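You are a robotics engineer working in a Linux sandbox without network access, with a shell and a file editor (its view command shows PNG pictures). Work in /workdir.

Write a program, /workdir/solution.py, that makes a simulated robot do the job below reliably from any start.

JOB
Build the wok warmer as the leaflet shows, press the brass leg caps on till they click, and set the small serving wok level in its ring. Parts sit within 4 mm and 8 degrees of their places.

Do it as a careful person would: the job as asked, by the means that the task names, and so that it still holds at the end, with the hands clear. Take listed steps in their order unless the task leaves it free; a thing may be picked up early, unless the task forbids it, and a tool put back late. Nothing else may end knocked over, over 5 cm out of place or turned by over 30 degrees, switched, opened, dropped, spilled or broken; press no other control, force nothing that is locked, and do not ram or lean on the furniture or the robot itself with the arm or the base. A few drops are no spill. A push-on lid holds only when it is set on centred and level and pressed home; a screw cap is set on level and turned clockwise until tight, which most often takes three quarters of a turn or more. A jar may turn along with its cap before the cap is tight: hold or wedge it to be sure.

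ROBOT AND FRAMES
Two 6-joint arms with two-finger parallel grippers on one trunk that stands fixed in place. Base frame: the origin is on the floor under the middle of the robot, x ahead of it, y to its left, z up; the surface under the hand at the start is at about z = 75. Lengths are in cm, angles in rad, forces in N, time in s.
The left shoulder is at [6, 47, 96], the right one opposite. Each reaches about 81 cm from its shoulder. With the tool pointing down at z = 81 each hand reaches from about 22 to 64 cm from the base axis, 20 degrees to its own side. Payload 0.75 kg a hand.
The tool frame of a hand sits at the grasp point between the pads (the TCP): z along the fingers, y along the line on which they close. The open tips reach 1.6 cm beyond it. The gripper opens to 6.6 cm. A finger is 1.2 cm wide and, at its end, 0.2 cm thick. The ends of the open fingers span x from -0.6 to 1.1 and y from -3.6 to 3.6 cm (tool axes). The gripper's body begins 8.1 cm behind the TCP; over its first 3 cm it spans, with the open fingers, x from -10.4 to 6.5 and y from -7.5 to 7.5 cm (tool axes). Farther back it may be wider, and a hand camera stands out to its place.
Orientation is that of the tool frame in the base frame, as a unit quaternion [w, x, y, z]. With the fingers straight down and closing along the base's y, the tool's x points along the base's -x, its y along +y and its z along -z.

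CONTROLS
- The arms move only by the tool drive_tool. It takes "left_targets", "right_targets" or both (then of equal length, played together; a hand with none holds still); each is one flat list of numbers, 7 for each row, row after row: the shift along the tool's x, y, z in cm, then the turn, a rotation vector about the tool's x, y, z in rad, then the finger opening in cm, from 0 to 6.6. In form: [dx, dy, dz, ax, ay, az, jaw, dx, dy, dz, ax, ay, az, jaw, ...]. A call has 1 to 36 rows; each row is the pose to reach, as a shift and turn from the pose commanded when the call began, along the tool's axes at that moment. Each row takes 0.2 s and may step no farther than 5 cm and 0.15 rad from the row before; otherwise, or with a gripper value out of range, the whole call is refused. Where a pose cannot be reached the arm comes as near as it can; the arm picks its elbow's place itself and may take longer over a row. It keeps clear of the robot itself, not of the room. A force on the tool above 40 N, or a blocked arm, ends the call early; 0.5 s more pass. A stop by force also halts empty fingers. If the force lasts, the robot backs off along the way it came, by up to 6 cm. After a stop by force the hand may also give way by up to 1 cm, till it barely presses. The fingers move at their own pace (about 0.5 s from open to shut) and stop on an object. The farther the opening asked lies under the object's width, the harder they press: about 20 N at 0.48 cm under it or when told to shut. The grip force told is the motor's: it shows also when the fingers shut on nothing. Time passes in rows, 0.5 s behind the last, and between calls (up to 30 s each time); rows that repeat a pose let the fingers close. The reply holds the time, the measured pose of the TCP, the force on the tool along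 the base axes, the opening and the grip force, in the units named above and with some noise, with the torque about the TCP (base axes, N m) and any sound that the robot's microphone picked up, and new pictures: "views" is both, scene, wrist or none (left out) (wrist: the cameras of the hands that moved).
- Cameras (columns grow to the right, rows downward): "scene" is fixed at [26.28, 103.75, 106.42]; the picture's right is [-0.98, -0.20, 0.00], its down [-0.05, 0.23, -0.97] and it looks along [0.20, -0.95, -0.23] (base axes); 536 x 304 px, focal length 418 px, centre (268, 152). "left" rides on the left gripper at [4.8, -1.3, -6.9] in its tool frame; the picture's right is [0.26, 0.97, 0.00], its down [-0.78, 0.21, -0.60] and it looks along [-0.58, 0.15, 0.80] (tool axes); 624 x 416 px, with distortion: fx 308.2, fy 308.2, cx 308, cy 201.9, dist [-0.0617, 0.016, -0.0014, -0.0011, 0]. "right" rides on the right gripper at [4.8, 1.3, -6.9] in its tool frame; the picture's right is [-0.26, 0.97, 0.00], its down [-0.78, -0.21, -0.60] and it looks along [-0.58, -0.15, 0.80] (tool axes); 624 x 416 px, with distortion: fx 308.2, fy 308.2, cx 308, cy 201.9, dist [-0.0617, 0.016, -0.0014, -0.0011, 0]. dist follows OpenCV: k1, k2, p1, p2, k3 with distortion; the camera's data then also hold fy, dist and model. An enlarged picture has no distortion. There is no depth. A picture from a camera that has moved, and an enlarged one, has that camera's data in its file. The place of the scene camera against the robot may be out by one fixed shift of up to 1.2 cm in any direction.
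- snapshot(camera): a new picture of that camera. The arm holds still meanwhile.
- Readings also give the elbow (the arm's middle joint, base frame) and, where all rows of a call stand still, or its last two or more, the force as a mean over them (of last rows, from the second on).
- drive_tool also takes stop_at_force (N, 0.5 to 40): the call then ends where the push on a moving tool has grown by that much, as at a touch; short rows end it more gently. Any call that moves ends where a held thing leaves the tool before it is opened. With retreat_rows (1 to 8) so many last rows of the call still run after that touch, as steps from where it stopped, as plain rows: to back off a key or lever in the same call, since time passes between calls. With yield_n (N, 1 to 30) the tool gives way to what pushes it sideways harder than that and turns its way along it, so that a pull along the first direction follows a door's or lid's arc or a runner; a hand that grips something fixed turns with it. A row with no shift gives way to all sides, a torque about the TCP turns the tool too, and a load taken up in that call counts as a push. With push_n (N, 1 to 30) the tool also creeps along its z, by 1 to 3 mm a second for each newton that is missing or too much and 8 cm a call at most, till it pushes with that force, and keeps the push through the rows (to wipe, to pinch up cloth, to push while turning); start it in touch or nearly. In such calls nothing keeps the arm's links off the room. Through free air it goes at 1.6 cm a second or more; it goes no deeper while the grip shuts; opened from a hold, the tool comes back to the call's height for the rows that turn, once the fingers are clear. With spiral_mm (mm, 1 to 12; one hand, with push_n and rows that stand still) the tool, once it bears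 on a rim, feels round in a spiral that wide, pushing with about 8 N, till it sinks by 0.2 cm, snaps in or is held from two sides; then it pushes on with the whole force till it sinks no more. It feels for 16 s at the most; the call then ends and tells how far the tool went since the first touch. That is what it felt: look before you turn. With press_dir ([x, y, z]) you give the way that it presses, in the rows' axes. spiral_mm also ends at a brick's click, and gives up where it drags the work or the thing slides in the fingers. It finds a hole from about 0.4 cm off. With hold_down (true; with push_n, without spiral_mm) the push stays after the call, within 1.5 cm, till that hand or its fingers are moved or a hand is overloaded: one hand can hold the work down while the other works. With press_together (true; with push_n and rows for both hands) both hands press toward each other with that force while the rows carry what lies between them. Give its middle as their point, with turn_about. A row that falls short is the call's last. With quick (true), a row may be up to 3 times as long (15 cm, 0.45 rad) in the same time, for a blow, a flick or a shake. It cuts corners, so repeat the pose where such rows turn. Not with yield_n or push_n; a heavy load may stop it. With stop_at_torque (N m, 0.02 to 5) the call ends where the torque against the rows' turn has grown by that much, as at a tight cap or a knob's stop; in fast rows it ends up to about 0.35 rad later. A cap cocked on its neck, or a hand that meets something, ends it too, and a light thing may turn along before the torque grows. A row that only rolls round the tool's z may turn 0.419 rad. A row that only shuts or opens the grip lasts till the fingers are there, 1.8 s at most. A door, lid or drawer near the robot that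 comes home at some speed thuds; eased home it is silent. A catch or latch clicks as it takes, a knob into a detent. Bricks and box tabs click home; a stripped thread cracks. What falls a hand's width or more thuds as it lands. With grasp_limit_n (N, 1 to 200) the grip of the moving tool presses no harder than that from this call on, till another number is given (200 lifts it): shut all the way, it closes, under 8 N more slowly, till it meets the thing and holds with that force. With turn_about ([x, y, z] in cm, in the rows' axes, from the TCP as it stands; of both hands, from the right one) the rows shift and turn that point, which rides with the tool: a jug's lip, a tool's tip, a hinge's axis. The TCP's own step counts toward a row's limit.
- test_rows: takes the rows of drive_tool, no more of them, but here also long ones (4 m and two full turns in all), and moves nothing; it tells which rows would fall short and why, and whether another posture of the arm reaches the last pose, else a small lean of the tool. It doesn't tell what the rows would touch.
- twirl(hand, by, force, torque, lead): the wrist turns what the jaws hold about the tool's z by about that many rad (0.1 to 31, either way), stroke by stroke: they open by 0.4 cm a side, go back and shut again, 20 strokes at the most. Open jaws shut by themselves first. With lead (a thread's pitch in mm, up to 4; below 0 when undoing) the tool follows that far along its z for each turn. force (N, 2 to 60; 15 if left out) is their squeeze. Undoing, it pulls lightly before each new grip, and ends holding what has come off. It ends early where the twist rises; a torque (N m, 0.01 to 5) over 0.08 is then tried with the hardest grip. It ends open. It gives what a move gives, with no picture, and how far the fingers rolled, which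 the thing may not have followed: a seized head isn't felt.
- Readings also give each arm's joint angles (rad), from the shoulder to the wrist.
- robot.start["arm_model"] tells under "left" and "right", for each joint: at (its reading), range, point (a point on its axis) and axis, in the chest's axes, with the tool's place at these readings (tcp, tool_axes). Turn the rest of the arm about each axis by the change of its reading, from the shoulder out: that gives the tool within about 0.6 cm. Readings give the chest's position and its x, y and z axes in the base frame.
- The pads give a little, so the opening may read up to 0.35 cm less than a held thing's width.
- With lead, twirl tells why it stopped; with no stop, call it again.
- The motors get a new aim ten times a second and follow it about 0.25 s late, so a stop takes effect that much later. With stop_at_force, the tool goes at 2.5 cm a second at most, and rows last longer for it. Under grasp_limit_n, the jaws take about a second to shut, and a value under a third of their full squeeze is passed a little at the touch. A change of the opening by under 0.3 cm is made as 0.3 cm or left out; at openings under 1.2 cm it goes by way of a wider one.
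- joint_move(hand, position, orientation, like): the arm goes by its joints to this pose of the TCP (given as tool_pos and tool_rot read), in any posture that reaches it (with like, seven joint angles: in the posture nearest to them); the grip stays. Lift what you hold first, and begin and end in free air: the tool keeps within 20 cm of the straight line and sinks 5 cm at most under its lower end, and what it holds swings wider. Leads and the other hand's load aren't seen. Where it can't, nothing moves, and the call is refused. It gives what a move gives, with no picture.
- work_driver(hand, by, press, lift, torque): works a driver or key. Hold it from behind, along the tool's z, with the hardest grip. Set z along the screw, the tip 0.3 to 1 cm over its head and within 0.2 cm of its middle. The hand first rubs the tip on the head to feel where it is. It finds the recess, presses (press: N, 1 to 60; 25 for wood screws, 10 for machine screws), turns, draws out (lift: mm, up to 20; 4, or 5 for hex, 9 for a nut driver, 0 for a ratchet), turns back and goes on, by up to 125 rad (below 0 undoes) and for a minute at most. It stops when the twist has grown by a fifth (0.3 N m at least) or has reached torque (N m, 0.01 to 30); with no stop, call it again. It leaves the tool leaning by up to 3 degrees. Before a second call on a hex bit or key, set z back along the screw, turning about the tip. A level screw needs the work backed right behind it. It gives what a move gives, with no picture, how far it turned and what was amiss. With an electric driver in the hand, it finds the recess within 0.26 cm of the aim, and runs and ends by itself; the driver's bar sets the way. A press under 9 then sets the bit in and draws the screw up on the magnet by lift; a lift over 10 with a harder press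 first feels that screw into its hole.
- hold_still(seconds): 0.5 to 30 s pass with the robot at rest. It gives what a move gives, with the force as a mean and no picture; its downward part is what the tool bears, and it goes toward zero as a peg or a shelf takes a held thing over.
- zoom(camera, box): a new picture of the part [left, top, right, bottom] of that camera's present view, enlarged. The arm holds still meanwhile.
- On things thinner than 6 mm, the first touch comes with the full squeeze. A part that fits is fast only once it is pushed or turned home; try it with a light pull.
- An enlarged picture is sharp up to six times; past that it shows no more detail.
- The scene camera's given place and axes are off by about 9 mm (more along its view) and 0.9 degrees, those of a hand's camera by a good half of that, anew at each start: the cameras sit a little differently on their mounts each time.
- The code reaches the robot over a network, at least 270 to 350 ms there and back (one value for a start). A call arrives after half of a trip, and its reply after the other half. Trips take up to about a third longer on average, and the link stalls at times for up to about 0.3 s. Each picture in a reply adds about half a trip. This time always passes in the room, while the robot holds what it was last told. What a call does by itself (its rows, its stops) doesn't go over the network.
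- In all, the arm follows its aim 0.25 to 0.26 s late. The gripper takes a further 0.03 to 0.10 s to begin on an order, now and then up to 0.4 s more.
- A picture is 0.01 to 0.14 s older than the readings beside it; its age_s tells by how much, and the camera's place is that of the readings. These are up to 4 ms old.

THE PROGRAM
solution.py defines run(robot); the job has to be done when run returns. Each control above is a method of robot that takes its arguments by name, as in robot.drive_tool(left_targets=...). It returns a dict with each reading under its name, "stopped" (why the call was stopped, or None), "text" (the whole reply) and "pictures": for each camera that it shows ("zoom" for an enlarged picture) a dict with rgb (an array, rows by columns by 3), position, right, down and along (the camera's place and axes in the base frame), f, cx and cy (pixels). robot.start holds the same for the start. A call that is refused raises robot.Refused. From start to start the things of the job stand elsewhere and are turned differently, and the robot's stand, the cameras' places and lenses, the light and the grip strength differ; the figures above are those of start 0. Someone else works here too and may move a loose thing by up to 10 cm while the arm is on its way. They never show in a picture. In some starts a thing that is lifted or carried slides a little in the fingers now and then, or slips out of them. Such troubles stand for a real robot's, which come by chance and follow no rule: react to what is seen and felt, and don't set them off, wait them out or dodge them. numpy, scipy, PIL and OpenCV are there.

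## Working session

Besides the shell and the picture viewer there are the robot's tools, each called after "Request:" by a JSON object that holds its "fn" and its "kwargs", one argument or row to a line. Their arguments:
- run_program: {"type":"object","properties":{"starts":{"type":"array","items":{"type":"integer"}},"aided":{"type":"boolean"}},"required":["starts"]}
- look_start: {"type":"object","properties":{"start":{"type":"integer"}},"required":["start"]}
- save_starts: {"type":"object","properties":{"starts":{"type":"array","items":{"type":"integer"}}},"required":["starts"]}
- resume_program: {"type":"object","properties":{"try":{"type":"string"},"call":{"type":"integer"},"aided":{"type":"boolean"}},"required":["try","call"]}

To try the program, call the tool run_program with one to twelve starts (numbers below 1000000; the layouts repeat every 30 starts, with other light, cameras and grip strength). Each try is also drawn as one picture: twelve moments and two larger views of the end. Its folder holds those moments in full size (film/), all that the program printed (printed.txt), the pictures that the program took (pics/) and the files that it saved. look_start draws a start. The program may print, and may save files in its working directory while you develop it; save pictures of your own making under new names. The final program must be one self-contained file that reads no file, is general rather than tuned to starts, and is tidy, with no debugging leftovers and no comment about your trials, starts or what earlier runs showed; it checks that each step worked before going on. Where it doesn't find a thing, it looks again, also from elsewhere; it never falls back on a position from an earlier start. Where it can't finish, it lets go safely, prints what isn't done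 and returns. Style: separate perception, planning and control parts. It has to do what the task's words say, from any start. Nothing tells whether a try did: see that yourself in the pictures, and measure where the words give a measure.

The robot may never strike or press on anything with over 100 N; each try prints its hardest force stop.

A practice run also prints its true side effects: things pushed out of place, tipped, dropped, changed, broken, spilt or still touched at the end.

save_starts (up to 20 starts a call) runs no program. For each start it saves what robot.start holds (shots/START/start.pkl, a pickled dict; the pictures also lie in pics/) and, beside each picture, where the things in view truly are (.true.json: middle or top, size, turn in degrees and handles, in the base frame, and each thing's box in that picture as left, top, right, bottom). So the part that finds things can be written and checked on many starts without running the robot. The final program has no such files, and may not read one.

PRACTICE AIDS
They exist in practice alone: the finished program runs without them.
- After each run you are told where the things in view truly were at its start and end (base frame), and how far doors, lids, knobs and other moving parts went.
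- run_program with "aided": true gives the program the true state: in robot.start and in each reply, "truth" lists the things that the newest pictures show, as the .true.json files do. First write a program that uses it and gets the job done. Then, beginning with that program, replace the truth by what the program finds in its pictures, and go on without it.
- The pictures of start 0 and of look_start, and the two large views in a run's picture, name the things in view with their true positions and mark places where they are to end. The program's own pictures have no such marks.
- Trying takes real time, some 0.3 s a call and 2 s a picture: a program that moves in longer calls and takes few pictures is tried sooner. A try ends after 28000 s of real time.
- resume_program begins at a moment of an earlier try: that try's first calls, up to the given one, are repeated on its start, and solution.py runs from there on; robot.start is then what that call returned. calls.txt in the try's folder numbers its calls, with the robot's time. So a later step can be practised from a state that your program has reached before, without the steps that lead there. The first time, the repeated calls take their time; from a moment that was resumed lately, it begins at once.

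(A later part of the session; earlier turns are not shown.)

```bash
cd /workdir; cat src/70_world.py src/72_grips.py
```

```text
# ----------------------------------------------------------------------------
# Planning: what is where, and paths that keep clear of it
# ----------------------------------------------------------------------------

@dataclass(eq=False)
class Thing:
    shape: Shape
    pose: np.ndarray
    mounted: bool = False
    studied: bool = False  # whether a close look has shown which way up it lies
    lost: bool = False  # whether it has turned out not to be at its pose

    @property
    def centre(self):
        return apply(self.pose, self.shape.middle)

    @property
    def cloud(self):
        return apply(self.pose, self.shape.cloud)

    @property
    def solids(self):
        return moved(self.pose, self.shape.solids)


@dataclass
class Place:
    """Where a part may be set down, in the frame of the base if that is given. It first meets its counterpart `mouth` above that."""

    local: np.ndarray
    mouth: float = 0.0
    base: Thing = None

    @property
    def pose(self):
        return self.base.pose @ self.local if self.base else self.local


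@dataclass
class Hold:
    """A thing in a hand."""

    arm: Arm
    thing: Thing
    grips: "Grips"
    in_hand: np.ndarray  # the thing's pose in the tool's frame
    origin: Place
    deliveries: int = 0  # how often the hand has set out with it

    def follow(self):
        self.thing.pose = self.arm.pose @ self.in_hand


class World:
    """The things found so far. Until the table has been surveyed, all below `unknown_top` counts as taken."""

    def __init__(self):
        self.things, self.boards = [], []
        self.base = self.hold = None
        self.clutter = np.zeros((0, 3))
        self.unknown_top = TABLE + 12.0
        self.front, self.back, self.right, self.left = 22.0, 74.0, -65.0, 65.0

    def all_of(self, shape):
        return [thing for thing in self.things if thing.shape is shape]

    def loose(self, shape):
        return [thing for thing in self.all_of(shape) if not thing.mounted]

    def is_loaded(self, arm):
        return self.hold is not None and self.hold.arm is arm

    def forget_parts(self):
        self.things, self.boards, self.unknown_top = [self.base], [], TABLE + 12.0

    def contains(self, points):
        return ((points[:, :2] > (self.front - 1, self.right)) & (points[:, :2] < (self.back, self.left))).all(1)

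    def place_base(self, T):
        """Moves the base, and all that is mounted on it."""
        if self.base is None:
            self.base = Thing(BASE, T, mounted=True)
            self.things.append(self.base)
        back, self.base.lost = np.linalg.inv(self.base.pose), False
        for thing in self.things:
            if thing.mounted:
                thing.pose = T @ back @ thing.pose

    def assembly(self):
        if self.base is None:
            return BASE
        return Assembly([(inverse(self.base.pose) @ thing.pose, thing.shape) for thing in self.things if thing.mounted], (BASE, LEG, RING))

    def fit_base(self, view, guess, twists):
        loose = [solid for thing in self.things if not thing.mounted for solid in thing.solids]
        return fit_shape(self.assembly(), [view], guess, twists, loose)

    def floor(self, points, margin=0.0):
        heights = np.full(points.shape[:-1], TABLE)
        for board in self.boards:
            local = apply(inverse(board.pose), points)
            heights[(np.abs(local[..., :2]) < board.shape.half + margin).all(-1)] = TABLE + Board.THICKNESS
        if self.base:
            on_base = np.linalg.norm(points[..., :2] - self.base.pose[:2, 3], axis=-1) < Base.RADIUS + margin
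            heights[on_base] = TABLE + Base.FLOOR
        return heights

    def terrain(self, centre, reach, *left_out):
        """A function that tells the height of what lies at points within reach of the centre."""
        cell, corner = 0.25, centre[:2] - reach
        count = int(2 * reach / cell)

        def cells(points):
            return tuple(np.moveaxis(np.clip(np.round((points[..., :2] - corner) / cell), 0, count - 1).astype(int), -1, 0))

        floor = self.floor(grid(*[c + cell * np.arange(count) for c in corner], (0,))).reshape(count, count)
        points, tops = self.obstacles(*left_out).points, np.zeros((count, count))
        np.maximum.at(tops, cells(points), points[:, 2])
        heights = np.maximum(floor, cv2.morphologyEx(tops, cv2.MORPH_CLOSE, np.ones((3, 3))))
        return lambda points: heights[cells(points)]

    def solids(self, *left_out):
        return [solid for thing in self.things + self.boards if thing not in left_out for solid in thing.solids]

    def has_room_for(self, thing):
        """Whether nothing that is known already takes up the middle of this thing."""
        blocks = [(place, solid) for place, solid in self.solids(thing) if isinstance(solid, Hull)]
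        return (all(solid.distance(apply(inverse(place), thing.centre)) > -0.15 for place, solid in blocks)
                and all(np.linalg.norm(other.centre - thing.centre) > 1.2 for other in self.all_of(thing.shape) if other is not thing))

    def obstacles(self, *left_out):
        return Obstacles(self, [self.clutter] + [thing.cloud for thing in self.things + self.boards if thing not in left_out])


class Obstacles:
    """Distances from a hand, or from what it holds, to the things of the world as they lie now."""

    FAR = 2.5

    def __init__(self, world, clouds):
        self.world = world
        self.points = np.vstack([np.zeros((1, 3))] + clouds)
        self.tree = cKDTree(self.points)
        self.top = self.points[:, 2].max()

    def over_floor(self, points):
        """From sets of points (..., n, 3) to the floor, to what leans at the back and to the robot's trunk."""
        floor = np.maximum(self.world.floor(points, 0.1), self.world.unknown_top)
        back = self.world.back + 0.25 * (points[..., 2] - TABLE) - points[..., 0]
        return np.minimum(np.minimum(points[..., 2] - floor, back), points[..., 0] - 14.0).min(-1)

    def gap(self, T, solids):
        """From solids that ride with the pose T to the nearest thing."""
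        gap = self.FAR
        for place, hull in moved(T, solids):
            corners = apply(place, hull.corners)
            low, high = corners.min(0) - gap, corners.max(0) + gap
            if low[2] < self.top:
                near = self.points[((self.points > low) & (self.points < high)).all(1)]
                gap = hull.distance(apply(inverse(place), near)).min(initial=gap)
        return gap

    def hand(self, T, opening):
        return min(self.over_floor(apply(T, Hand.corners(opening))), self.gap(T, Hand.solids(opening)))

    def load(self, points):
        near = points[points[:, 2] < self.top + self.FAR]
        gap = self.tree.query(near, distance_upper_bound=self.FAR)[0].min(initial=self.FAR)
        return min(self.over_floor(points), gap)


HAND_BALLS = np.array([(0, 0, -0.5, 4.2), (0, 4, -5, 3.6), (0, -4, -5, 3.6), (0, 5.5, -8.6, 3.2), (0, -5.5, -8.6, 3.2),
                       (4.6, 0, -8.2, 3.0), (-7, 0, -11.5, 4.6), (0, 0, -11, 4.0), (0, 0, -16, 4.5)])


def arm_balls(chain, q):
    """Balls (x, y, z, radius) that wrap an arm."""
    links = chain.links(q)
    shoulder, elbow, wrist = (links[k][:3, 3] for k in (1, 2, 3))
    return np.vstack([np.c_[apply(links[5] @ shift(z=chain.HAND), HAND_BALLS[:, :3]), HAND_BALLS[:, 3]],
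                      np.c_[np.linspace(shoulder, elbow, 5), np.full(5, 6.5)],
                      np.c_[np.linspace(elbow, wrist, 6)[1:], np.full(5, 5.0)]])


def balls_gap(a, b):
    return (np.linalg.norm(a[:, None, :3] - b[:, :3], axis=-1) - a[:, None, 3] - b[:, 3]).min()


def view_pose(chain, target, distance, facing, pitch, pixel=(310, 115)):
    """The pose of a hand whose camera has the target at this distance and pixel."""
    T = tool_pose((0, 0, 0), facing, pitch)
    ray = unit([pixel[0] - 308, pixel[1] - 202, 308])
    return pose(target - apply(T @ chain.mount, ray * distance)) @ T


class Router:
    """Paths for one arm, with its load if it has one, past the things and the other arm."""

    MARGIN = 1.2

    def __init__(self, world, arm):
        other, hold = arm.rig.other(arm), world.hold
        self.arm, self.chain, self.other, self.load = arm, arm.chain, arm_balls(other.chain, other.q), None
        if hold:
            hold.follow()
        if world.is_loaded(arm):
            self.obstacles, self.load = world.obstacles(hold.thing), apply(hold.in_hand, thinned(hold.thing.shape.cloud, 400))
        else:
            self.obstacles = world.obstacles()

    def clearance(self, q):
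        T = self.chain.tool(q)
        gap = min(self.obstacles.hand(T, max(self.arm.opening, self.arm.jaw)), balls_gap(arm_balls(self.chain, q), self.other) - 1.5)
        return gap if self.load is None else min(gap, self.obstacles.load(apply(T, self.load)))

    def allows(self, T):
        return self.chain.slack(T) > 0.02 and self.clearance(self.chain.joints(T)) > self.MARGIN

    def doorway(self, T, way, least):
        """The nearest pose, at least so far from T along `way` if the arm reaches so far, at which the hand is in the clear."""
        distances = np.r_[np.arange(0, least, 0.5), least + np.arange(9) * 1.5]
        poses = np.array([pose(distance * way) @ T for distance in distances])
        slack = self.chain.slack(poses)
        reached = np.logical_and.accumulate(slack > min(slack[0] - 0.01, 0.02)).sum()
        poses = poses[min((distances < least).sum(), reached - 1):reached]
        gaps = [min(self.clearance(q), self.MARGIN) for q in self.chain.joints(poses)]
        return poses[np.argmax(gaps)]

    def is_clear(self, a, b):
        """Whether the joints can go from a to b; close to the ends it may be as tight as they are."""
        count = int(3 * self.arm.rows_needed(a, b)) + 2
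        steps = np.linspace(a, b, count + 1)
        ends = [(self.chain.tool(q)[:3, 3], self.clearance(q) - 0.15) for q in (a, b)]
        for k in sorted(range(1, count), key=lambda k: -(k & -k)):
            position = self.chain.tool(steps[k])[:3, 3]
            needed = min(self.MARGIN, *(gap + 0.1 * np.linalg.norm(position - end) for end, gap in ends))
            if self.clearance(steps[k]) < needed:
                return False
        return True

    def above(self, q, height):
        """Joints of a pose higher by `height`, drawn toward the shoulder as far as that needs."""
        T = self.chain.tool(q)
        inward = unit((self.chain.shoulder - T[:3, 3]) * (1, 1, 0))
        for drawn in (0, 2, 4, 7, 11):
            higher = pose(height * UP + drawn * inward) @ T
            if self.chain.slack(higher) > 0.02:
                return self.chain.joints(higher)
        return q

    def route(self, goal):
        """Joint waypoints to the pose `goal`, or None."""
        a, b = self.arm.q, self.chain.joints(goal)
        for rise, fall in ((0, 0), (4, 0), (0, 4), (4, 4), (9, 4), (4, 9), (9, 9), (15, 9), (9, 15), (16, 16)):
            stops = [a] + [self.above(q, h) for q, h in ((a, rise), (b, fall)) if h] + [b]
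            if all(self.is_clear(p, q) for p, q in zip(stops, stops[1:])):
                return stops[1:]
        home = self.chain.joints(rest_pose(self.chain))
        for rise, fall in ((0, 0), (6, 6), (14, 14)):
            stops = [a, self.above(a, rise), home, self.above(b, fall), b]
            if all(self.is_clear(p, q) for p, q in zip(stops, stops[1:])):
                return stops[1:]
        return None


def rest_pose(chain):
    return tool_pose((34, -chain.sign * 36, 103), chain.sign * 0.4, 0.2)


def is_parked(arm):
    return np.linalg.norm(difference(arm.pose, rest_pose(arm.chain))) < 3
# ----------------------------------------------------------------------------
# Planning: ways to hold each part, and the choice among them
# ----------------------------------------------------------------------------

def pinch(pitch, bite):
    """A hand in the x-z plane whose pads meet at the origin, `bite` behind the tips."""
    return turn_y(np.pi - pitch) @ shift(-Hand.TIP_X, 0, bite - Hand.TIP_Z)


def graze(pitch):
    """A hand in the x-z plane whose fingertips just touch z = 0."""
    return raised(pinch(pitch, 0), 0.52 * abs(np.sin(pitch)))


class Grips:
    """Tool poses in a part's frame with their costs; each may be turned by any of the part's symmetries.

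    Rough ones are only good for shifting a part that lies on its side. `shallow` grips are for a flat part on the floor: the fingertips have to be down on the floor as they shut.
    """

    HOVER = 0.25

    def __init__(self, shape, width, opening, choices, shallow=False):
        self.shape, self.width, self.opening, self.shallow = shape, width, opening, shallow
        self.release = min(width + 1.2, opening)
        self.poses, self.costs = (np.array([choice[k] for choice in choices]) for k in (0, 1))
        self.rough = np.array([any(choice[2:]) for choice in choices])


def grips_across(shape, heights, bites, rooms, others=()):
    """Across a turned part; earlier heights, bites and amounts of room between the fingers are the better ones."""
    pitches = np.radians(np.r_[0:60:10, 60:180:15])
    choices = [(shift(z=height) @ pinch(pitch, bite), 0.3 * i + 0.5 * j + 0.6 * min(pitch ** 2, 2), False)
               for i, height in enumerate(heights) for j, bite in enumerate(bites) for pitch in np.r_[pitches, -pitches[1:]]]
    return [Grips(shape, 2 * shape.radius, min(2 * shape.radius + room, Hand.WIDEST),
                  [(T, cost + 2.5 * k, rough) for T, cost, rough in choices + list(others)]) for k, room in enumerate(rooms)]


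def ring_grips(hand):
    return [(turn_z(a) @ shift(7.07) @ turn_z(side * np.pi / 2) @ hand(pitch), 3 * a ** 2 + 2 * pitch ** 2)
            for a in (0, -0.2, 0.2, -0.4, 0.4) for side in (-1, 1) for pitch in np.radians(np.arange(-45, 46, 15))]


def any_way(shape):
    """Rough grips on a small part that lies on its side."""
    return [(pose(shape.middle) @ turn_y(np.pi / 2) @ turn_z(a) @ pinch(pitch, bite), 7 - bite + abs(np.sin(2 * a)), True)
            for a in np.arange(16) * np.pi / 8 for pitch in (0, 0.3, 0.6, 0.8) for bite in (0.45, 0.25)]


GRIPS = {
    HOLDER: grips_across(HOLDER, (1.7, 2.0, 1.3), (0.6,), (1.0,)),
    CELL: grips_across(CELL, (3.1, 3.3, 2.6, 1.7), (0.5,), (1.4,)),
    COLLAR: grips_across(COLLAR, (0.75, 0.9, 0.45), (0.5,), (1.0,)),
    LEG: grips_across(LEG, (6.6, 7.1, 6.0, 4.8, 3.4, 2.0), (0.9, 0.3, 0.15), (1.8, 0.8)),
    CAP: grips_across(CAP, (0.75, 0.9, 0.6), (0.5, 0.25), (1.5, 0.8), any_way(CAP)),
    PLATE: [Grips(PLATE, 2 * Plate.HALF_THICK, 2.0,
                  [(shift(x, 0, 4.7) @ pinch(pitch, 0.9), 0.6 * abs(x) + 0.6 * pitch ** 2)
                   for x in (0, -1.2, 1.2, -2.4, 2.4) for pitch in np.radians(np.arange(-70, 71, 10))]),
            Grips(PLATE, 2 * Plate.HALF_THICK, 1.3,
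                  [(shift(x, 0, z) @ pinch(pitch, 0.7), 4 + 0.6 * pitch ** 2) for pitch in np.radians(np.arange(-120, 121, 5))
                   for x, z in ((0, 4.9), (-2.4, 4.7), (2.4, 4.7), (-2.9, 5.0), (2.9, 5.0), (-2.9, 3.5), (2.9, 3.5))]),
            Grips(PLATE, Plate.HEIGHT, Hand.WIDEST,
                  [(pose(PLATE.middle) @ turn_x(np.pi / 2) @ turned @ shift(z=-Plate.HALF_THICK) @ graze(pitch), 2 + 2 * pitch ** 2)
                   for turned in turns_about_z(2) for pitch in np.radians(np.arange(-55, 56, 5))], shallow=True)],
    RING: [Grips(RING, 3.66, 5.2, ring_grips(lambda pitch: shift(z=0.3) @ pinch(pitch, 0.9))),
           Grips(RING, 3.66, 5.2, [(T, cost + 3) for T, cost in ring_grips(graze)], shallow=True)],
    WOK: [Grips(WOK, 0.3, 3.0,
                [(turn_z(a) @ shift(7.75, 0, 4.27) @ turn_y(0.46) @ turn_z(side * np.pi / 2) @ pinch(pitch, 0.9), 4 * pitch ** 2)
                 for a in np.radians(np.arange(40, 141, 10)) for side in (-1, 1) for pitch in (0, -0.3, 0.3, -0.6, 0.6)])],
}
PRESSES = Grips(CAP, 0.0, 0.0,
                [(shift(z=CAP.height) @ turn_y(np.pi - pitch) @ shift(-Hand.TIP_X - 0.45 * np.sign(pitch), 0, -Hand.TIP_Z), 8 * pitch)
                 for pitch in np.radians(np.arange(0, 41, 10))])
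NUDGES = Grips(BASE, 0.0, 0.0, [(turned @ graze(pitch), abs(pitch) + abs(turned[0, 0]))
                                for turned in turns_about_z(8) for pitch in (0, 0.3, 0.6, -0.3)], shallow=True)
SOCKET_GRIPS = Grips(BASE, 2 * Base.SOCKET[1], 3.1,
                     [(shift(x, y, Base.FLOOR + height) @ turn_z(azimuth((-x, -y)) + a) @ shift(-outward) @ pinch(pitch, 0.5),
                       5 * (height - 0.8) + 5 * outward + 0.3 * a ** 2)
                      for x, y in Base.SOCKETS for height in (0.8, 1.0, 1.2) for outward in (0, 0.2, 0.35)
                      for a in np.linspace(-0.8, 0.8, 9) for pitch in np.radians(np.arange(0, 51, 10))])


class Options:
    """What each grip costs an arm on a part at pose T. Clearances are worked out only when they matter."""

    BACK, LIFT, LEAST_GAP = 4.0, 3.0, 0.12

    def __init__(self, arm, grips, T, obstacles, opening):
        self.arm, self.grips, self.obstacles, self.opening = arm, grips, obstacles, opening
        self.tools = T @ grips.shape.symmetries[None] @ grips.poses[:, None]
        slack = np.min([arm.chain.slack(tools) for tools in
                        (self.tools, self.tools @ shift(z=-self.BACK), raised(self.tools, self.LIFT))], 0)
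        q = arm.chain.joints(self.tools)
        self.costs = np.where(slack > 0.03, q[..., 3] ** 2 + 0.15 * q[..., 5] ** 2 + 0.15 / np.maximum(slack, 0.03), np.inf)
        within = np.isfinite(self.costs)
        self.hovering = raised(self.tools, Grips.HOVER * grips.shallow)
        over_floor = obstacles.over_floor(apply(self.hovering[within], Hand.corners(opening)))
        self.costs[within] += np.where(over_floor > self.LEAST_GAP, 0, np.inf)
        self.checked = np.zeros(self.costs.shape, bool)

    def best_tool(self, grip):
        return self.tools[grip, self.costs[grip].argmin()]

    def settled(self, grip):
        """Whether the cost of this grip is final; if not, it gets nearer to that."""
        key = grip, self.costs[grip].argmin()
        if self.checked[key]:
            return True
        gap, T = np.inf, self.hovering[key]
        for passed in [T @ shift(z=-back) for back in (0, 1.5, self.BACK, 7)] + [raised(T, 1.5), raised(T, 4)]:
            if gap > self.LEAST_GAP:
                gap = min(gap, self.obstacles.hand(passed, self.opening))
        self.costs[key] += 0.25 / gap if gap > self.LEAST_GAP else np.inf
        self.checked[key] = True
        return False


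def best_grip(costs, *ends, below=np.inf):
    """The cheapest grip that serves at all the ends, and its cost; None if there is none `below` that cost."""
    while True:
        totals = costs + sum(end.costs.min(1) for end in ends)
        grip = totals.argmin()
        if totals[grip] >= below:
            return None, np.inf
        if all([end.settled(grip) for end in ends]):
            return grip, totals[grip]
```

```bash
cd /workdir; cat src/74_planner.py
```

```text
# ----------------------------------------------------------------------------
# Planning: how a part gets to its place, and the base within reach
# ----------------------------------------------------------------------------

RING_LEVEL = Base.FLOOR + 7.8

# The leaflet's steps in their order: for each kind of part, how deep it goes in and its poses on the base.
DESIGN = {
    HOLDER: (0.6, [shift(z=Base.FLOOR)]),
    CELL: (2.3, [shift(z=Base.FLOOR + 0.3)]),
    COLLAR: (0.9, [shift(z=Base.FLOOR + 0.3 + CELL.height - 0.9)]),
    PLATE: (1.06, [raised(T, Base.FLOOR) for T in Base.SLOTS]),
    LEG: (1.2, [shift(x, y, Base.FLOOR) for x, y in Base.SOCKETS]),
    RING: (1.6, [shift(z=RING_LEVEL)]),
    CAP: (1.0, [shift(x, y, RING_LEVEL + RING.height) for x, y in Base.SOCKETS]),
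    WOK: (1.0, [shift(z=RING_LEVEL + RING.height - 0.92)]),
}


@dataclass
class Move:
    """One arm meets a part at tool pose `start` and leaves it at tool pose `end`."""

    arm: Arm
    thing: Thing
    grips: Grips
    start: np.ndarray
    end: np.ndarray


@dataclass
class Transfer(Move):
    place: Place
    cost: float


@dataclass
class Nudge(Move):
    on_top: bool  # whether the fingertips press on the part to take it along


@dataclass
class Drag:
    """One arm grips a socket at tool pose `start` and draws the base along `way`."""

    arm: Arm
    start: np.ndarray
    way: np.ndarray
    length: float


class Planner:
    def __init__(self, rig, world):
        self.rig, self.world = rig, world
        self.random = np.random.default_rng(0)

    def shuffled(self, grips, setbacks):
        return grips.costs + 0.5 * setbacks * self.random.random(len(grips.costs))

    def places(self, shape):
        """Where the parts of this shape belong; those farthest from the parts board come first.

        The last slot is one that runs toward that side, because in such a one a fallen plate can be set right.
        """
        mouth, poses = DESIGN[shape]
        places = [Place(T, mouth, self.world.base) for T in poses]
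        places.sort(key=lambda place: -level_distance(place.pose[:3, 3], self.rig.right.chain.shoulder))
        return places[::2] + places[1:2] if shape is PLATE else places

    def is_vacant(self, place, shape):
        return all(level_distance(place.pose[:3, 3], thing.pose[:3, 3]) > 1.5 for thing in self.world.all_of(shape) if thing.mounted)

    def free_spots(self, thing):
        """Clear, flat spots: one handy for each arm, and one for both."""
        span = [board.pose[1, 3] for board in self.world.boards]
        spots = grid(np.arange(self.world.front + 5, self.world.back - 10, 1.5), np.arange(min(span) - 10, max(span), 1.5), (0,))
        spots[:, 2] = self.world.floor(spots)
        room = thing.shape.size + 1.5
        flat = np.ptp(self.world.floor(spots[:, None] + circle(room, 12)[0]), axis=1) == 0
        clear = self.world.obstacles(thing).tree.query(spots + 0.5 * UP)[0] > room + 1
        spots = spots[flat & clear]
        strains = [np.abs(level_distance(spots, arm.chain.shoulder) - 44) for arm in self.rig.arms]
        return [spots[strain.argmin()] for strain in (*strains, np.maximum(*strains)) if len(spots)]

    def stopovers(self, thing):
        """Places where the part may be set down to be taken afresh: in its sockets or slots, or on a free spot."""
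        shape = thing.shape
        places = [place for place in (self.places(shape) if shape in (LEG, PLATE) else [])
                  if all(level_distance(place.pose[:3, 3], other.centre) > 1.5 for other in self.world.all_of(shape))]
        if shape is PLATE:
            places += [Place(place.local @ shape.resting(turn_y(a)), place.mouth, place.base)
                       for place in places for a in (-np.pi / 2, np.pi / 2)]
        restings = {LEG: LEG.lying(), PLATE: PLATE.lying(), RING: list(turns_about_z(16)[:4]), WOK: WOK.standing()}
        return places + [Place(pose(spot) @ resting) for spot in self.free_spots(thing)
                         for resting in restings.get(shape) or shape.restings()]

    def transfer(self, thing, goal, setbacks=0):
        """The next move of a part toward its goal, by way of as few stopovers as will do; None if there is no way.

        After setbacks the grips are shuffled, so that one that has failed isn't tried over and over.
        """
        obstacles = self.world.obstacles(thing)
        costs = {grips: self.shuffled(grips, setbacks) for grips in GRIPS[thing.shape]}

        def options(T, open_wide=True):
            return [Options(arm, grips, T, obstacles, grips.opening if open_wide else grips.release)
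                    for grips in costs for arm in self.rig.arms]

        def cheapest(firsts, stations):
            best = None
            for place, seconds, onward in stations:
                for first, second in zip(firsts, seconds):
                    usable = ~first.grips.rough | (tilt_of(place.pose) > 1)
                    grip, cost = best_grip(np.where(usable, costs[first.grips] + onward, np.inf), first, second,
                                           below=best.cost if best else np.inf)
                    if grip is not None:
                        best = Transfer(first.arm, thing, first.grips, first.best_tool(grip), second.best_tool(grip), place, cost)
            return best

        starts, stations = options(aligned(thing)), [(goal, options(goal.pose, open_wide=False), 0.0)]
        move = cheapest(starts, stations)
        if move or all(best_grip(start.grips.costs, start)[0] is None for start in starts):
            return move
        spare = [(place, options(place.pose)) for place in self.stopovers(thing)]
        while stations and not move:
            onward = [cheapest(there, stations) for _, there in spare]
            stations = [(*stopover, 20 + step.cost) for stopover, step in zip(spare, onward) if step]
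            spare = [stopover for stopover, step in zip(spare, onward) if not step]
            move = cheapest(starts, stations)
        return move

    def ways_out(self, thing):
        """Level shifts that would take a part into the open without its having to climb, the best first."""
        world, cloud, lengths = self.world, thinned(thing.cloud, 300), np.arange(0, 12.1, 0.5)
        heights, fixed = (world.terrain(thing.centre, 23, thing, *loose) for loose in ((), world.loose(CAP)))
        around = grid(*[np.arange(-8, 8.1, 0.5) + c for c in thing.centre[:2]], (0,))
        gaps = cKDTree(cloud[:, :2]).query(around[:, :2])[0]
        around, weights = around[gaps < 3], np.exp(-gaps[gaps < 3] / 1.2)
        found = []
        for angle in (np.arange(36) + self.random.random()) * np.pi / 18:
            shifts = lengths[:, None, None] * heading(angle)
            under = fixed(cloud + shifts)
            highest = np.minimum.accumulate(under.max(1))[:, None]
            rubbing = (under > np.minimum(cloud[:, 2], highest) + 0.45).mean(1)
            free = np.logical_and.accumulate((rubbing < np.minimum.accumulate(rubbing) + 0.02)
                                             & world.contains(thing.centre + 1.5 * shifts[:, 0]))
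            level = np.quantile(under, 0.2, axis=1)[:, None]
            crowding = (heights(around + shifts) > level + 0.3) @ weights / weights.sum()
            scores = np.where(free & (lengths > 1.6), crowding + 0.002 * crowding.cumsum() + 0.0007 * lengths, np.inf)
            if np.isfinite(scores.min()):
                found.append((scores.min(), shifts[scores.argmin(), 0]))
        return [way for _, way in sorted(found, key=lambda pair: pair[0])[:12]]

    def touches(self, thing, way):
        """Points from which fingertips can shift a part along a way, each with the gap to it: on top of a flat one, else behind it."""
        axes = frame(thing.centre * (1, 1, 0), UP, way)
        local = apply(inverse(axes), thing.cloud)
        low, high = local[:, 2].min(), local[:, 2].max()
        if thing.shape is PLATE and high - low < 3.5:
            for ahead in (0.6, 0.0, 1.5, -1.2):
                yield axes @ shift(ahead, 0, local[level_distance(local, (ahead, 0)) < 0.6, 2].max()), 0.0
        for side, level in grid(np.array([0, -0.45, 0.45, -0.85, 0.85]) * local[:, 1].max(), (low, max(high - 0.45, low))):
            met = local[(np.abs(local[:, 1] - side) < 0.6) & (local[:, 2] > level)]
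            if len(met):
                yield axes @ shift(met[:, 0].min() - 0.9, side, level), 0.9

    def nudge(self, thing):
        """A stroke of the shut fingertips that gets a part out of a corner; None if there is none."""
        others, everything = self.world.obstacles(thing), self.world.obstacles()
        for way in self.ways_out(thing):
            for touch, gap in self.touches(thing, way):
                for arm in sorted(self.rig.arms, key=lambda arm: level_distance(thing.centre, arm.chain.shoulder)):
                    options = Options(arm, NUDGES, touch, everything if gap else others, 0.0)
                    grip, _ = best_grip(NUDGES.costs, options)
                    if grip is not None:
                        start = options.best_tool(grip)
                        path = straight(start, pose(way + gap * unit(way)) @ start, 0.5)
                        clear = [arm.chain.slack(T) > 0.02 and others.hand(raised(T, Grips.HOVER), 0.0) > 0.05 for T in path]
                        count = np.logical_and.accumulate(clear).sum()
                        if count > 0.6 * len(path):
                            return Nudge(arm, thing, NUDGES, start, path[count - 1], on_top=not gap)
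        return None

    def outlet(self, hold, goals):
        """A move of the held part, just as it sits in the hand: to one of the goals, else back, else to any free spot."""
        thing, grips = hold.thing, hold.grips
        held = Grips(thing.shape, grips.width, grips.opening, [(inverse(hold.in_hand), 0.0)], grips.shallow)
        as_it_is = [Place(pose(spot + height * UP) @ thing.shape.resting(turned @ thing.pose)) for height in (0, 0.7, 1.5, 3)
                    for spot in self.free_spots(thing) for turned in turns_about_z(8)]
        obstacles = self.world.obstacles(thing)
        for place in goals + ([hold.origin] + self.stopovers(thing)) * (hold.deliveries < 4) + as_it_is:
            ends = Options(hold.arm, held, place.pose, obstacles, grips.release)
            if best_grip(held.costs, ends)[0] is not None:
                return Transfer(hold.arm, thing, grips, hold.arm.pose, ends.best_tool(0), place, 0.0)
        raise Trouble(f"there is no place to put the {thing.shape.name} down")

    def press(self, cap, setbacks=0):
        """The arm that is to press the cap with its shut fingertips, and its tool pose at the touch."""
        found = []
        for arm in self.rig.arms:
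            options = Options(arm, PRESSES, cap.pose, self.world.obstacles(cap), 0.0)
            grip, cost = best_grip(self.shuffled(PRESSES, 4 * setbacks), options)
            if grip is not None:
                found.append((cost, arm, options.best_tool(grip)))
        if not found:
            raise Trouble("no hand can reach a cap to press it")
        return min(found, key=lambda choice: choice[0])[1:]

    def awkwardness(self, centres):
        """How badly a base at these centres lies for the arms."""
        left, right = (level_distance(centres, arm.chain.shoulder) for arm in self.rig.arms)
        return np.maximum(right - 53, 0) + 0.5 * np.maximum(left - 55, 0)

    def draws(self, centre, room):
        """(arm, way, ends) of the straight draws of the base from here. An arm is strong only toward its shoulder."""
        for arm in self.rig.arms:
            for angle in azimuth(arm.chain.shoulder - centre) + np.linspace(-0.36, 0.36, 7):
                lengths = np.arange(1, 15)
                ends = centre + lengths[:, None] * heading(angle)
                clear = np.logical_and.accumulate(room(ends) > np.minimum(0.9, room(centre[None]) - 0.1) + 0.05 * lengths)
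                if clear[1]:
                    yield arm, heading(angle), ends[clear][1:]

    def drag(self, setbacks=0):
        """The next draw that brings the base nearer to the arms, or None if none is worth while."""
        base = self.world.base
        centre, points = base.pose[:3, 3], self.world.obstacles(base).points
        tree = cKDTree(points[level_distance(points, centre) > Base.RADIUS - 0.5, :2])

        def room(centres):
            return np.minimum(tree.query(centres[:, :2])[0], centres[:, 0] - self.world.front + 1) - Base.RADIUS

        choices = []
        for arm, way, ends in self.draws(centre, room):
            for end in ends:
                later = [self.awkwardness(second).min() + 1.5 for _, _, second in self.draws(end, room)]
                cost = min([self.awkwardness(end), *later]) + 0.1 * self.awkwardness(end)
                choices.append((cost, arm, way, level_distance(end, centre)))
        options = {arm: Options(arm, SOCKET_GRIPS, base.pose, self.world.obstacles(), SOCKET_GRIPS.opening) for arm in self.rig.arms}
        tools = base.pose @ SOCKET_GRIPS.poses
        for cost, arm, way, length in sorted(choices, key=lambda choice: choice[0]):
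            if cost > 1.1 * self.awkwardness(centre) - 2.2:
                break
            leading = unit((tools[:, :3, 3] - centre) * (1, 1, 0)) @ way
            usable = (leading > 0.4) & (arm.chain.slack(pose(length * way) @ tools) > 0.05)
            grip, _ = best_grip(self.shuffled(SOCKET_GRIPS, setbacks) + np.where(usable, 6 * (1 - leading), np.inf), options[arm])
            if grip is not None:
                return Drag(arm, tools[grip], way, length)
        return None


def like(goal, T, shape):
    """Of the poses in which the shape looks as it does at `goal`, the one nearest to T."""
    if shape.FOLD == Turned.FOLD:
        return frame(goal[:3, 3], goal[:3, 2], T[:3, 0])
    return max(goal @ shape.symmetries, key=lambda same: same[:3, 0] @ T[:3, 0])


def aligned(thing):
    """The thing's pose; a round part is turned so that its x axis points up the slope."""
    if thing.shape.FOLD < Turned.FOLD or tilt_of(thing.pose) < 0.05:
        return thing.pose
    return frame(thing.pose[:3, 3], thing.pose[:3, 2], UP)
```

```bash
cd /workdir; cat src/75_scout.py src/76_inspector.py
```

```text
# ----------------------------------------------------------------------------
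# Looking round: where to put the cameras, and what they tell of the world
# ----------------------------------------------------------------------------

class Scout:
    """Moves the hand cameras about and keeps the world up to date."""

    def __init__(self, rig, world):
        self.rig, self.world = rig, world
        self.calibration = Calibration(arm.chain for arm in rig.arms)
        self.relief = np.full(4, 0.2)

    def travel(self, arm, poses):
        """Takes the hand to the first of these poses that it finds a way to; if it is hemmed in, it rises first."""
        router = Router(self.world, arm)
        path = next(filter(None, map(router.route, poses)), None)
        if not path and poses and router.clearance(arm.q) < Router.MARGIN:
            jaw, arm.jaw = arm.jaw, min(arm.jaw, arm.opening)
            arm.move([router.above(arm.q, 6)], pace=0.3)
            arm.jaw = jaw
            path = next(filter(None, map(router.route, poses)), None)
        if not path:
            raise Trouble(f"the {arm.side} arm finds no way")
        arm.move(path)

    def go(self, arm, poses):
        """Takes the open hand to the first of these poses that is in the clear."""
        if not self.world.is_loaded(arm):
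            arm.jaw = Hand.WIDEST
        self.travel(arm, list(islice(filter(Router(self.world, arm).allows, poses), 12)))

    def park(self, arm):
        """Takes a hand out of the way; the other one first, if that bars its path and is empty."""
        other = self.rig.other(arm)
        if is_parked(arm):
            return
        if not (is_parked(other) or self.world.is_loaded(other) or Router(self.world, arm).route(rest_pose(arm.chain))):
            self.go(other, [rest_pose(other.chain)])
        self.go(arm, [rest_pose(arm.chain)])

    def stances(self, arm, target, distance, facing=None, pitch=0.1):
        """Poses from which the arm's camera sees the target, the nearest to the wish first."""
        radial = azimuth(target - arm.chain.shoulder)
        facing = radial if facing is None else facing
        changes = grid((0, 4, 9, 15), np.linspace(-1.5, 1.5, 11), np.linspace(-0.8, 0.8, 9))
        order = np.argsort(((changes / (6, 0.6, 0.3)) ** 2).sum(1))
        return (view_pose(arm.chain, target, distance + d, facing + f, pitch + p) for d, f, p in changes[order])

    def look_at(self, arm, target, distance, **wish):
        self.go(arm, self.stances(arm, np.asarray(target, float), distance, **wish))
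        return self.rig.look(arm)

    def sight_base(self, arm, view):
        """Finds the base in a fresh view and learns from it about the arm."""
        world, fits = self.world, []
        believed = world.base.pose if world.base else np.eye(4)
        if self.calibration.sightings:
            doubt = self.calibration.doubt(arm.chain, arm.q)
            if np.linalg.norm(doubt[:3]) < 1.5:
                fits.append(world.fit_base(view, believed, doubt))
        if not fits or fits[0].support < 0.55:
            fits += find_base(view, world.assembly(), yaw_of(believed))
        fits = [fit for fit in fits if fit.support > 0.42 and fit.seen > 0.55]
        if not fits:
            return False
        fit = best_of(fits)
        self.calibration.add(arm.chain, arm.q, fit)
        world.place_base(quarter_near(self.calibration.base_pose(), believed))
        if not any(plate.mounted for plate in world.all_of(PLATE)):
            self.find_open_side(relief(view, quarter_near(fit.pose, world.base.pose), world.solids(world.base)))
        return True

    def find_open_side(self, seen):
        """Turns the base so that its open side is the one that has looked most even."""
        self.relief = np.where(np.isnan(seen), self.relief, 0.6 * self.relief + 0.4 * seen)
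        quarters = self.relief.argmin() - Base.OPEN
        self.relief = np.roll(self.relief, -quarters)
        self.world.place_base(self.world.base.pose @ turn_z(quarters * np.pi / 2))

    def seek_base(self, arm):
        """Looks where the base was seen last, then all over the middle of the table."""
        places = [self.world.base.pose[:2, 3]] if self.world.base else []
        for x, y in places + [(48, 8), (40, -2), (40, 20), (56, 0), (56, 18), (46, -14), (46, 30)]:
            self.go(arm, self.stances(arm, np.array([x, y, TABLE]), 33))
            if self.sight_base(arm, self.rig.look(arm, margin=0.5)):
                return
        raise Trouble("the base is nowhere to be seen")

    def calibrate(self, arm, count):
        """Looks at the base from the stances of which least is known."""
        self.seek_base(arm)
        choices = grid((21, 26, 33), np.linspace(-1.8, 1.8, 9), np.linspace(-0.5, 0.55, 6), (230, 390))
        for _ in range(count):
            target = self.world.base.centre
            radial = azimuth(target - arm.chain.shoulder)
            poses = np.array([view_pose(arm.chain, target, d, radial + f, p, (u, 115)) for d, f, p, u in choices])
            joints = arm.chain.joints(poses)
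            doubts = [np.linalg.norm(self.calibration.doubt(arm.chain, q)[:3]) if slack > 0.1 else np.inf
                      for q, slack in zip(joints, arm.chain.slack(poses))]
            self.go(arm, poses[np.argsort(np.abs(np.array(doubts) - 1.0))])
            choices = choices[~(np.abs(joints - arm.q).max(1) < 0.35)]
            if not self.sight_base(arm, self.rig.look(arm, margin=0.3)):
                self.seek_base(arm)

    def refine(self, thing, views, twists, count=4):
        """Fits a thing, near where it is believed to be, to the views that show it best."""
        points, solids = thinned(thing.cloud, 40), self.world.solids(thing)
        merits = [view.shows(points).mean() ** 2 / np.linalg.norm(view.eye - thing.centre) for view in views]
        best = [views[k] for k in np.argsort(merits)[::-1][:count] if merits[k] > 0.3 * max(merits)]
        return fit_shape(thing.shape, best or views[:1], thing.pose, twists, solids)

    def spots(self, shape, centre, reach, ghosts=()):
        """A grid of points on the floor at which an unknown thing may lie; at `ghosts` something else has been mistaken for it."""
        places = grid(*[np.arange(-r, r, shape.cell) + c for c, r in zip(centre, np.broadcast_to(reach, 2))], (TABLE,))
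        places = places[self.world.contains(places)]
        if not isinstance(shape, Board):
            places[:, 2] = self.world.floor(places)
            taken = [(other.centre, 0.8 * other.shape.radius + 0.3) for other in self.world.things
                     if isinstance(other.shape, Turned) and (other.shape is shape or not other.mounted)]
            for point, radius in taken + [(ghost, 1.5) for ghost in ghosts]:
                places = places[level_distance(places, point) > radius]
        return places

    def search(self, shape, views, centre, reach, restings, count=1, ghosts=()):
        """Up to `count` things of this shape, not known yet, that the views show on the floor within `reach` of the centre."""
        places = self.spots(shape, centre, reach, ghosts)
        tilt = 0.003 if isinstance(shape, Board) else min(0.12, 0.4 / shape.size)
        suspects = suspect(shape, views, restings, [places] * len(restings), 1.5 * shape.size, count + 2)
        return self.sift(shape, views, suspects, freedom((0.4, 0.4, 0.25), (tilt, tilt, 0.1)))[:count]

    def search_perches(self, shape, views, centre, count, ghosts):
        """The like for things near the centre that lean against others or lie on top of them."""
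        places, terrain = self.spots(shape, centre, 14, ghosts), self.world.terrain(centre, 15 + shape.size)
        restings, perches = shape.leanings(), []
        for cloud in apply(np.array(restings), shape.cloud[np.random.default_rng(0).permutation(len(shape.cloud))[:160]]):
            perches.append(np.c_[places[:, :2], (terrain(places[:, None] + cloud) - cloud[:, 2] + cloud[:, 2].min()).max(1)])
        suspects = suspect(shape, views, restings, perches, min(1.5 * shape.size, 3.0), count + 7)
        return self.sift(shape, views, suspects, freedom(0.25 + 0.06 * shape.size, 0.12))[:count]

    def sift(self, shape, views, suspects, twists):
        """The things that come of fitting each suspect's poses, the likeliest first."""
        found = []
        for score, poses in suspects:
            fit = best_of([self.refine(Thing(shape, T), views, twists) for T in poses])
            thing = Thing(shape, fit.pose)
            if fit.support > 0.3 and self.world.has_room_for(thing):
                found.append((fit.support * score, thing))
        things = [thing for _, thing in sorted(found, key=lambda pair: -pair[0])]
        return [thing for k, thing in enumerate(things) if all(np.linalg.norm(thing.centre - other.centre) > 1 for other in things[:k])]

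    def berthed(self, shape, views):
        """Things of this shape, not known yet, that sit in a rack or in their place on the base, if aslant."""
        world, found = self.world, []
        slants = [np.eye(4)] + [turned @ shift(z=0.6) @ turn_x(0.22) @ shift(z=-0.55) @ inverse(turned) for turned in turns_about_z(8)]
        for T in [world.boards[0].pose @ rack for rack in RACKS.get(shape, [])] + [world.base.pose @ T for T in DESIGN[shape][1]]:
            if all(level_distance(other.centre, T[:3, 3]) > 2 for other in world.all_of(shape)):
                fit = best_of([self.refine(Thing(shape, T @ slant), views, freedom(0.2, 0.05)) for slant in slants])
                if fit.support > 0.5 and fit.seen > 0.3:
                    found.append(Thing(shape, fit.pose))
        return found

    def follow_boards(self, views):
        """Moves a board, with all that lies on it, if the views show that it has been pushed."""
        for board in self.world.boards:
            fit = self.refine(board, views, freedom((0.8, 0.8, 0.1), (0.003, 0.003, 0.03)))
            change = levelled(fit.pose) @ inverse(board.pose)
            if fit.support > 0.6 and fit.seen > 0.3 and level_distance(apply(change, board.cloud), board.cloud).max() > 0.7:
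                for thing in self.world.things + [board]:
                    if not thing.mounted and (np.abs(apply(inverse(board.pose), thing.centre)[:2]) < board.shape.half).all():
                        thing.pose = change @ thing.pose

    def look_round(self, arm, centre, offsets, facing):
        return [self.look_at(arm, (*(centre[:2] + offset), TABLE + 1), 28, facing=facing + 0.02 * offset[1])
                for offset in np.array(offsets, float)]

    def find_board(self, arm, shape, side):
        """Looks over the board that lies to this side of the base; gives the views."""
        front, back = self.world.front, self.world.back
        centre, views = np.array([(front + back) / 2, self.world.base.pose[1, 3] + 28 * side]), []
        reach = (back - front) / 2 - shape.half[0] + 3, 16
        for offsets in ([(-15, -8), (-15, 8), (4, 8), (4, -8)], [(-6, 0), (12, 0), (-6, 16 * side), (-6, -16 * side)]):
            views += self.look_round(arm, centre, offsets, -0.15 * side)
            found = self.search(shape, views, centre, reach, shape.standing())
            if found:
                T = found[0].pose
                self.world.boards.append(Thing(shape, levelled(T)))
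                return views
        raise Trouble(f"the {shape.name} is nowhere to be seen")

    def take_stock(self, views, board, wanted):
        """Adds the things on and round a board that are still missing; tells whether all are there now."""
        for shape, count in wanted.items():
            for rack in RACKS.get(shape, []):
                thing = Thing(shape, board.pose @ rack)
                if all(level_distance(other.centre, thing.centre) > 2 for other in self.world.all_of(shape)):
                    if self.refine(thing, views, freedom(0.15, 0.015)).support > 0.25:
                        self.world.things.append(thing)
            for restings in (shape.standing(), shape.restings()):
                missing = count - len(self.world.all_of(shape))
                if missing > 0:
                    self.world.things += self.search(shape, views, board.pose[:2, 3], board.shape.half + 11, restings, missing)
        return all(len(self.world.all_of(shape)) >= count for shape, count in wanted.items())

    def find_clutter(self, views):
        """Strongly coloured stuff on the bare table, such as cloth, which the fingers are to keep out of."""
        cells = grid(np.arange(self.world.front, self.world.back, 0.5), np.arange(-70, 60, 0.5), (TABLE + 0.5,))
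        cells = cells[self.world.floor(cells, 1.5) == TABLE]
        cells = cells[self.world.obstacles().tree.query(cells)[0] > 1.2]
        coloured, shown = np.zeros((2, len(cells)))
        for view in views:
            pixels = view.project(cells)[None]
            colours = sample(view.colours(1.6), pixels)[0]
            shown += view.is_free(pixels)[0]
            coloured += view.is_free(pixels)[0] & (colours @ GREEN > 0.25)
        cells = cells[(coloured > 1) & (coloured == shown)]
        self.world.clutter = np.vstack([cells, cells + UP])

    def survey(self):
        """Finds the boards and all parts but the caps; gives the views of the parts board."""
        (left, right), world = self.rig.arms, self.world
        views = self.find_board(right, PARTS_BOARD, -1)
        board = world.boards[0]
        centre, (length, width) = board.pose[:3, 3], board.shape.half
        world.front, world.back, world.right = centre[0] - length - 4, centre[0] + length + 4, centre[1] - width - 14
        for offsets, facing in (([(13, -9), (14, 5), (-3, -17), (-5, 15)], 0.2), ([(-18, 0), (0, 0), (17, -13), (15, 13)], 0.6),
                                ([(-16, -18), (-16, 18), (5, 22), (5, -22), (19, 0)], -0.3)):
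            views += self.look_round(right, centre, offsets, facing)
            if self.take_stock(views, board, {CELL: 1, COLLAR: 1, HOLDER: 1, PLATE: 3, LEG: 4}):
                break
        self.find_clutter(views)
        self.park(right)
        wok_views = self.find_board(left, WOK_BOARD, 1)
        board = world.boards[1]
        world.left = board.pose[1, 3] + board.shape.half[1] + 8
        for offsets in ([(-10, 0), (10, 0)], [(-10, -15), (10, -15), (0, 15)]):
            wok_views += self.look_round(left, board.pose[:3, 3], offsets, -0.1)
            if self.take_stock(wok_views, board, {RING: 1, WOK: 1}):
                break
        world.unknown_top = TABLE
        return views
# ----------------------------------------------------------------------------
# Looking closely: at a part before it is taken, and at its place while it goes in
# ----------------------------------------------------------------------------

class Lost(Trouble):
    """A thing is not where it was believed to be."""

    def __init__(self, thing):
        super().__init__(f"the {thing.shape.name} is not where it was")
        thing.lost = True


class Inspector:
    """Measures single things from close by."""

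    ASTRAY = freedom(0.3, (0.008, 0.008, 0.015))  # how far the base may seem off in a calibrated view
    UNMODELLED = freedom(0.02, 0.002)

    def __init__(self, rig, world, scout):
        self.rig, self.world, self.scout = rig, world, scout

    def nearest_arm(self, point):
        return min(self.rig.arms, key=lambda arm: level_distance(point, arm.chain.shoulder))

    def close_view(self, arm, thing):
        return self.rig.enlarge(arm, thing.cloud, 1.2) if thing.shape.size < 2 else self.rig.look(arm)

    def inspect(self, arm, thing):
        """Sharpens the pose of a thing from where the hand waits to take it."""
        view = self.close_view(arm, thing)
        tilt = 0.08 if 0.1 < tilt_of(thing.pose) < 3.0 else 0.012
        twists = freedom((0.3, 0.3, 0.2), (tilt, tilt, 0.05), pivot=thing.centre, origin=thing.pose[:3, 3])
        fit = fit_shape(thing.shape, [view], thing.pose, twists, self.world.solids(thing))
        if fit.support < 0.42:
            raise Lost(thing)
        thing.pose = fit.pose
        return fit

    def look_closely(self, thing):
        """Views of a thing from near by: from two sides, unless it is so small that it must lie on the floor."""
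        shape, arm, solids = thing.shape, self.nearest_arm(thing.centre), self.world.solids(thing)
        points, radial, views = thinned(thing.cloud, 40), azimuth(thing.centre - arm.chain.shoulder), []

        def flaw(T):
            eye = (T @ arm.chain.mount)[:3, 3]
            side_on = shape in (HOLDER, CELL, COLLAR) and abs(unit(eye - thing.centre) @ thing.pose[:3, 2]) < 0.55
            return max(hidden(solids, eye, points).mean(), 0.5 * side_on)

        self.scout.park(self.rig.other(arm))
        for facing, pitch in ((0.0, 0.1),) if shape is CAP else ((0.0, 0.35), (0.5, -0.2)):
            wish = thing.centre, 16 + 1.5 * shape.size, radial + facing, pitch
            self.scout.go(arm, (T for most in (0.1, 0.35, 1.0) for T in self.scout.stances(arm, *wish)
                                if arm.chain.slack(T) > 0 and flaw(T) <= most))
            views.append(self.close_view(arm, thing))
        return views

    def study(self, thing):
        """Finds out exactly how a thing lies; tells whether it is there at all."""
        shape, views, solids = thing.shape, self.look_closely(thing), self.world.solids(thing)
        doubt = 0.17 + 0.06 * shape.size, max(0.15 / shape.size ** 0.5, 0.08)
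        guesses = [thing.pose @ pose(shape.middle) @ turned @ pose(-shape.middle) for turned in shape.lookalikes()]
        for _ in range(2):
            fits = [fit_shape(shape, views, T, freedom(*doubt, pivot=apply(T, shape.middle), origin=T[:3, 3]), solids) for T in guesses]
            fits = [fit for fit in fits if not is_belied(shape, fit.pose, views)]
            if not fits:
                return False
            fit = best_of(fits)
            guesses = [fit.pose]
        cloud = apply(fit.pose, shape.cloud)
        sunk = (self.world.floor(cloud, -0.4) - cloud[:, 2]).max()
        thing.pose, thing.studied = raised(fit.pose, np.clip(sunk, 0, 0.5)), True
        return fit.support > {CAP: 0.6, LEG: 0.53}.get(shape, 0.42) and self.world.has_room_for(thing)

    def confirm(self, things, count, ghosts):
        """Adds those of the things that a close look bears out, until the world has `count` of their shape; the others are ghosts."""
        for thing in things:
            if len(self.world.all_of(thing.shape)) < count:
                self.world.things.append(thing)
                spot = thing.centre
                if not self.study(thing):
                    self.world.things.remove(thing)
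                    ghosts.append(spot)

    def find(self, shape, near, count):
        """Looks in ever wider circles round a point until the world has `count` things of this shape."""
        world, scout, views, ghosts = self.world, self.scout, [], []
        for reach, offsets in ((14, [(-7, -6), (-7, 6), (6, -6), (6, 6)]), (32, grid((-16, 0, 16), (-20, 0, 20))),
                               (70, grid((-12, 10), (-56, -38, 38, 56)))):
            spots = np.clip(near[:2] + np.array(offsets), (world.front + 4, world.right + 6), (world.back - 6, world.left - 6))
            for spot in sorted(np.unique(spots, axis=0), key=lambda spot: spot[1]):
                arm = self.nearest_arm(spot)
                scout.park(self.rig.other(arm))
                views.append(scout.look_at(arm, (*spot, TABLE + 1), 28))
            scout.follow_boards(views)
            self.confirm(scout.berthed(shape, views), count, ghosts)
            if len(world.all_of(shape)) < count:
                self.confirm(scout.search(shape, views, near[:2], reach, shape.restings(), 3, ghosts), count, ghosts)
            if len(world.all_of(shape)) < count:
                self.confirm(scout.search_perches(shape, views, near, 3, ghosts), count, ghosts)
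            if len(world.all_of(shape)) >= count:
                return
        raise Trouble(f"a {shape.name} is nowhere to be seen")

    def watch(self, arm, thing, goal, end, anew):
        """Sets the arm's camera to see the thing go to its goal, while the other hand works at tool pose `end`.

        With `anew` it looks from another side than it does now.
        """
        worker, shape = self.rig.other(arm), thing.shape
        points = apply(raised(goal, 1.0), thinned(shape.cloud, 30))
        target = 0.6 * points.mean(0) + 0.4 * self.world.base.centre
        radial = azimuth(target - arm.chain.shoulder)
        poses = np.array([view_pose(arm.chain, target, distance + shape.size / 2, radial + facing, pitch) for distance, facing, pitch
                          in grid((23, 28, 34), np.linspace(-1.5, 1.5, 13), (0, 0.3, 0.55, 0.8))])
        busy = np.vstack([arm_balls(worker.chain, q) for q in worker.chain.joints(np.array(
            [worker.pose, end, raised(end, 3), end @ shift(z=-Options.BACK)]))])
        solids = moved(raised(end, 1.0), Hand.solids(worker.opening)) + self.world.solids(thing)
        own_ray, last_ray = (unit((T @ chain.mount)[:3, 3] - target) for T, chain in ((end, worker.chain), (arm.pose, arm.chain)))
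        choices = []
        for T in poses[arm.chain.slack(poses) > 0.1]:
            q, eye = arm.chain.joints(T), (T @ arm.chain.mount)[:3, 3]
            if balls_gap(arm_balls(arm.chain, q), busy) > 3.0:
                ray = unit(eye - target)
                alike = 1.2 * (ray @ own_ray) ** 2 + 3 * anew * (ray @ last_ray) ** 2
                choices.append((3 * hidden(solids, eye, points).mean() + alike + ray[2] ** 2 + (abs(ray @ end[:3, 1]) - 0.6) ** 2
                                + np.linalg.norm(eye - target) / 25 + 0.1 * np.abs(q - arm.q).max(), T))
        self.scout.go(arm, [T for _, T in sorted(choices, key=lambda choice: choice[0])])

    def overview(self, arm, thing):
        """A picture that the base, all on it and the thing just fill."""
        return self.rig.enlarge(arm, np.vstack([other.cloud for other in self.world.things if other.mounted or other is thing]), 0.8)

    def anchor(self, views):
        """Sets the cameras of these views right by the base in them."""
        world = self.world
        fits = [world.fit_base(view, world.base.pose, self.ASTRAY) for view in views]
        best = best_of(fits)
        if best.support < 0.4 or best.count < 60:
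            raise Lost(world.base)
        slip = difference(best.pose, world.base.pose)
        if np.linalg.norm(slip[:2]) > 0.5 or abs(slip[5]) > 0.025:
            world.place_base(levelled(best.pose))
        for view, fit in zip(views, fits):
            information = np.linalg.inv(self.ASTRAY @ self.ASTRAY.T)
            if fit.support > 0.4:
                view.correct(world.base.pose @ inverse(fit.pose))
                information += fit.information
            spread = np.linalg.inv(information) + self.UNMODELLED ** 2
            view.play = transfer(world.base.pose[:3, 3], view.eye) @ np.linalg.cholesky(spread)

    def gauge(self, thing, views, twists):
        """Measures a thing near its believed pose, and farther afield only if it doesn't show well there."""
        best = None
        for scale in (1, 3, 8):
            fit = fit_shape(thing.shape, views, thing.pose, scale * twists, self.world.solids(thing))
            if best is None or fit.support > best.support + 0.04:
                best = fit
            if best.support > 0.66:
                break
        thing.pose = best.pose
        return best
```

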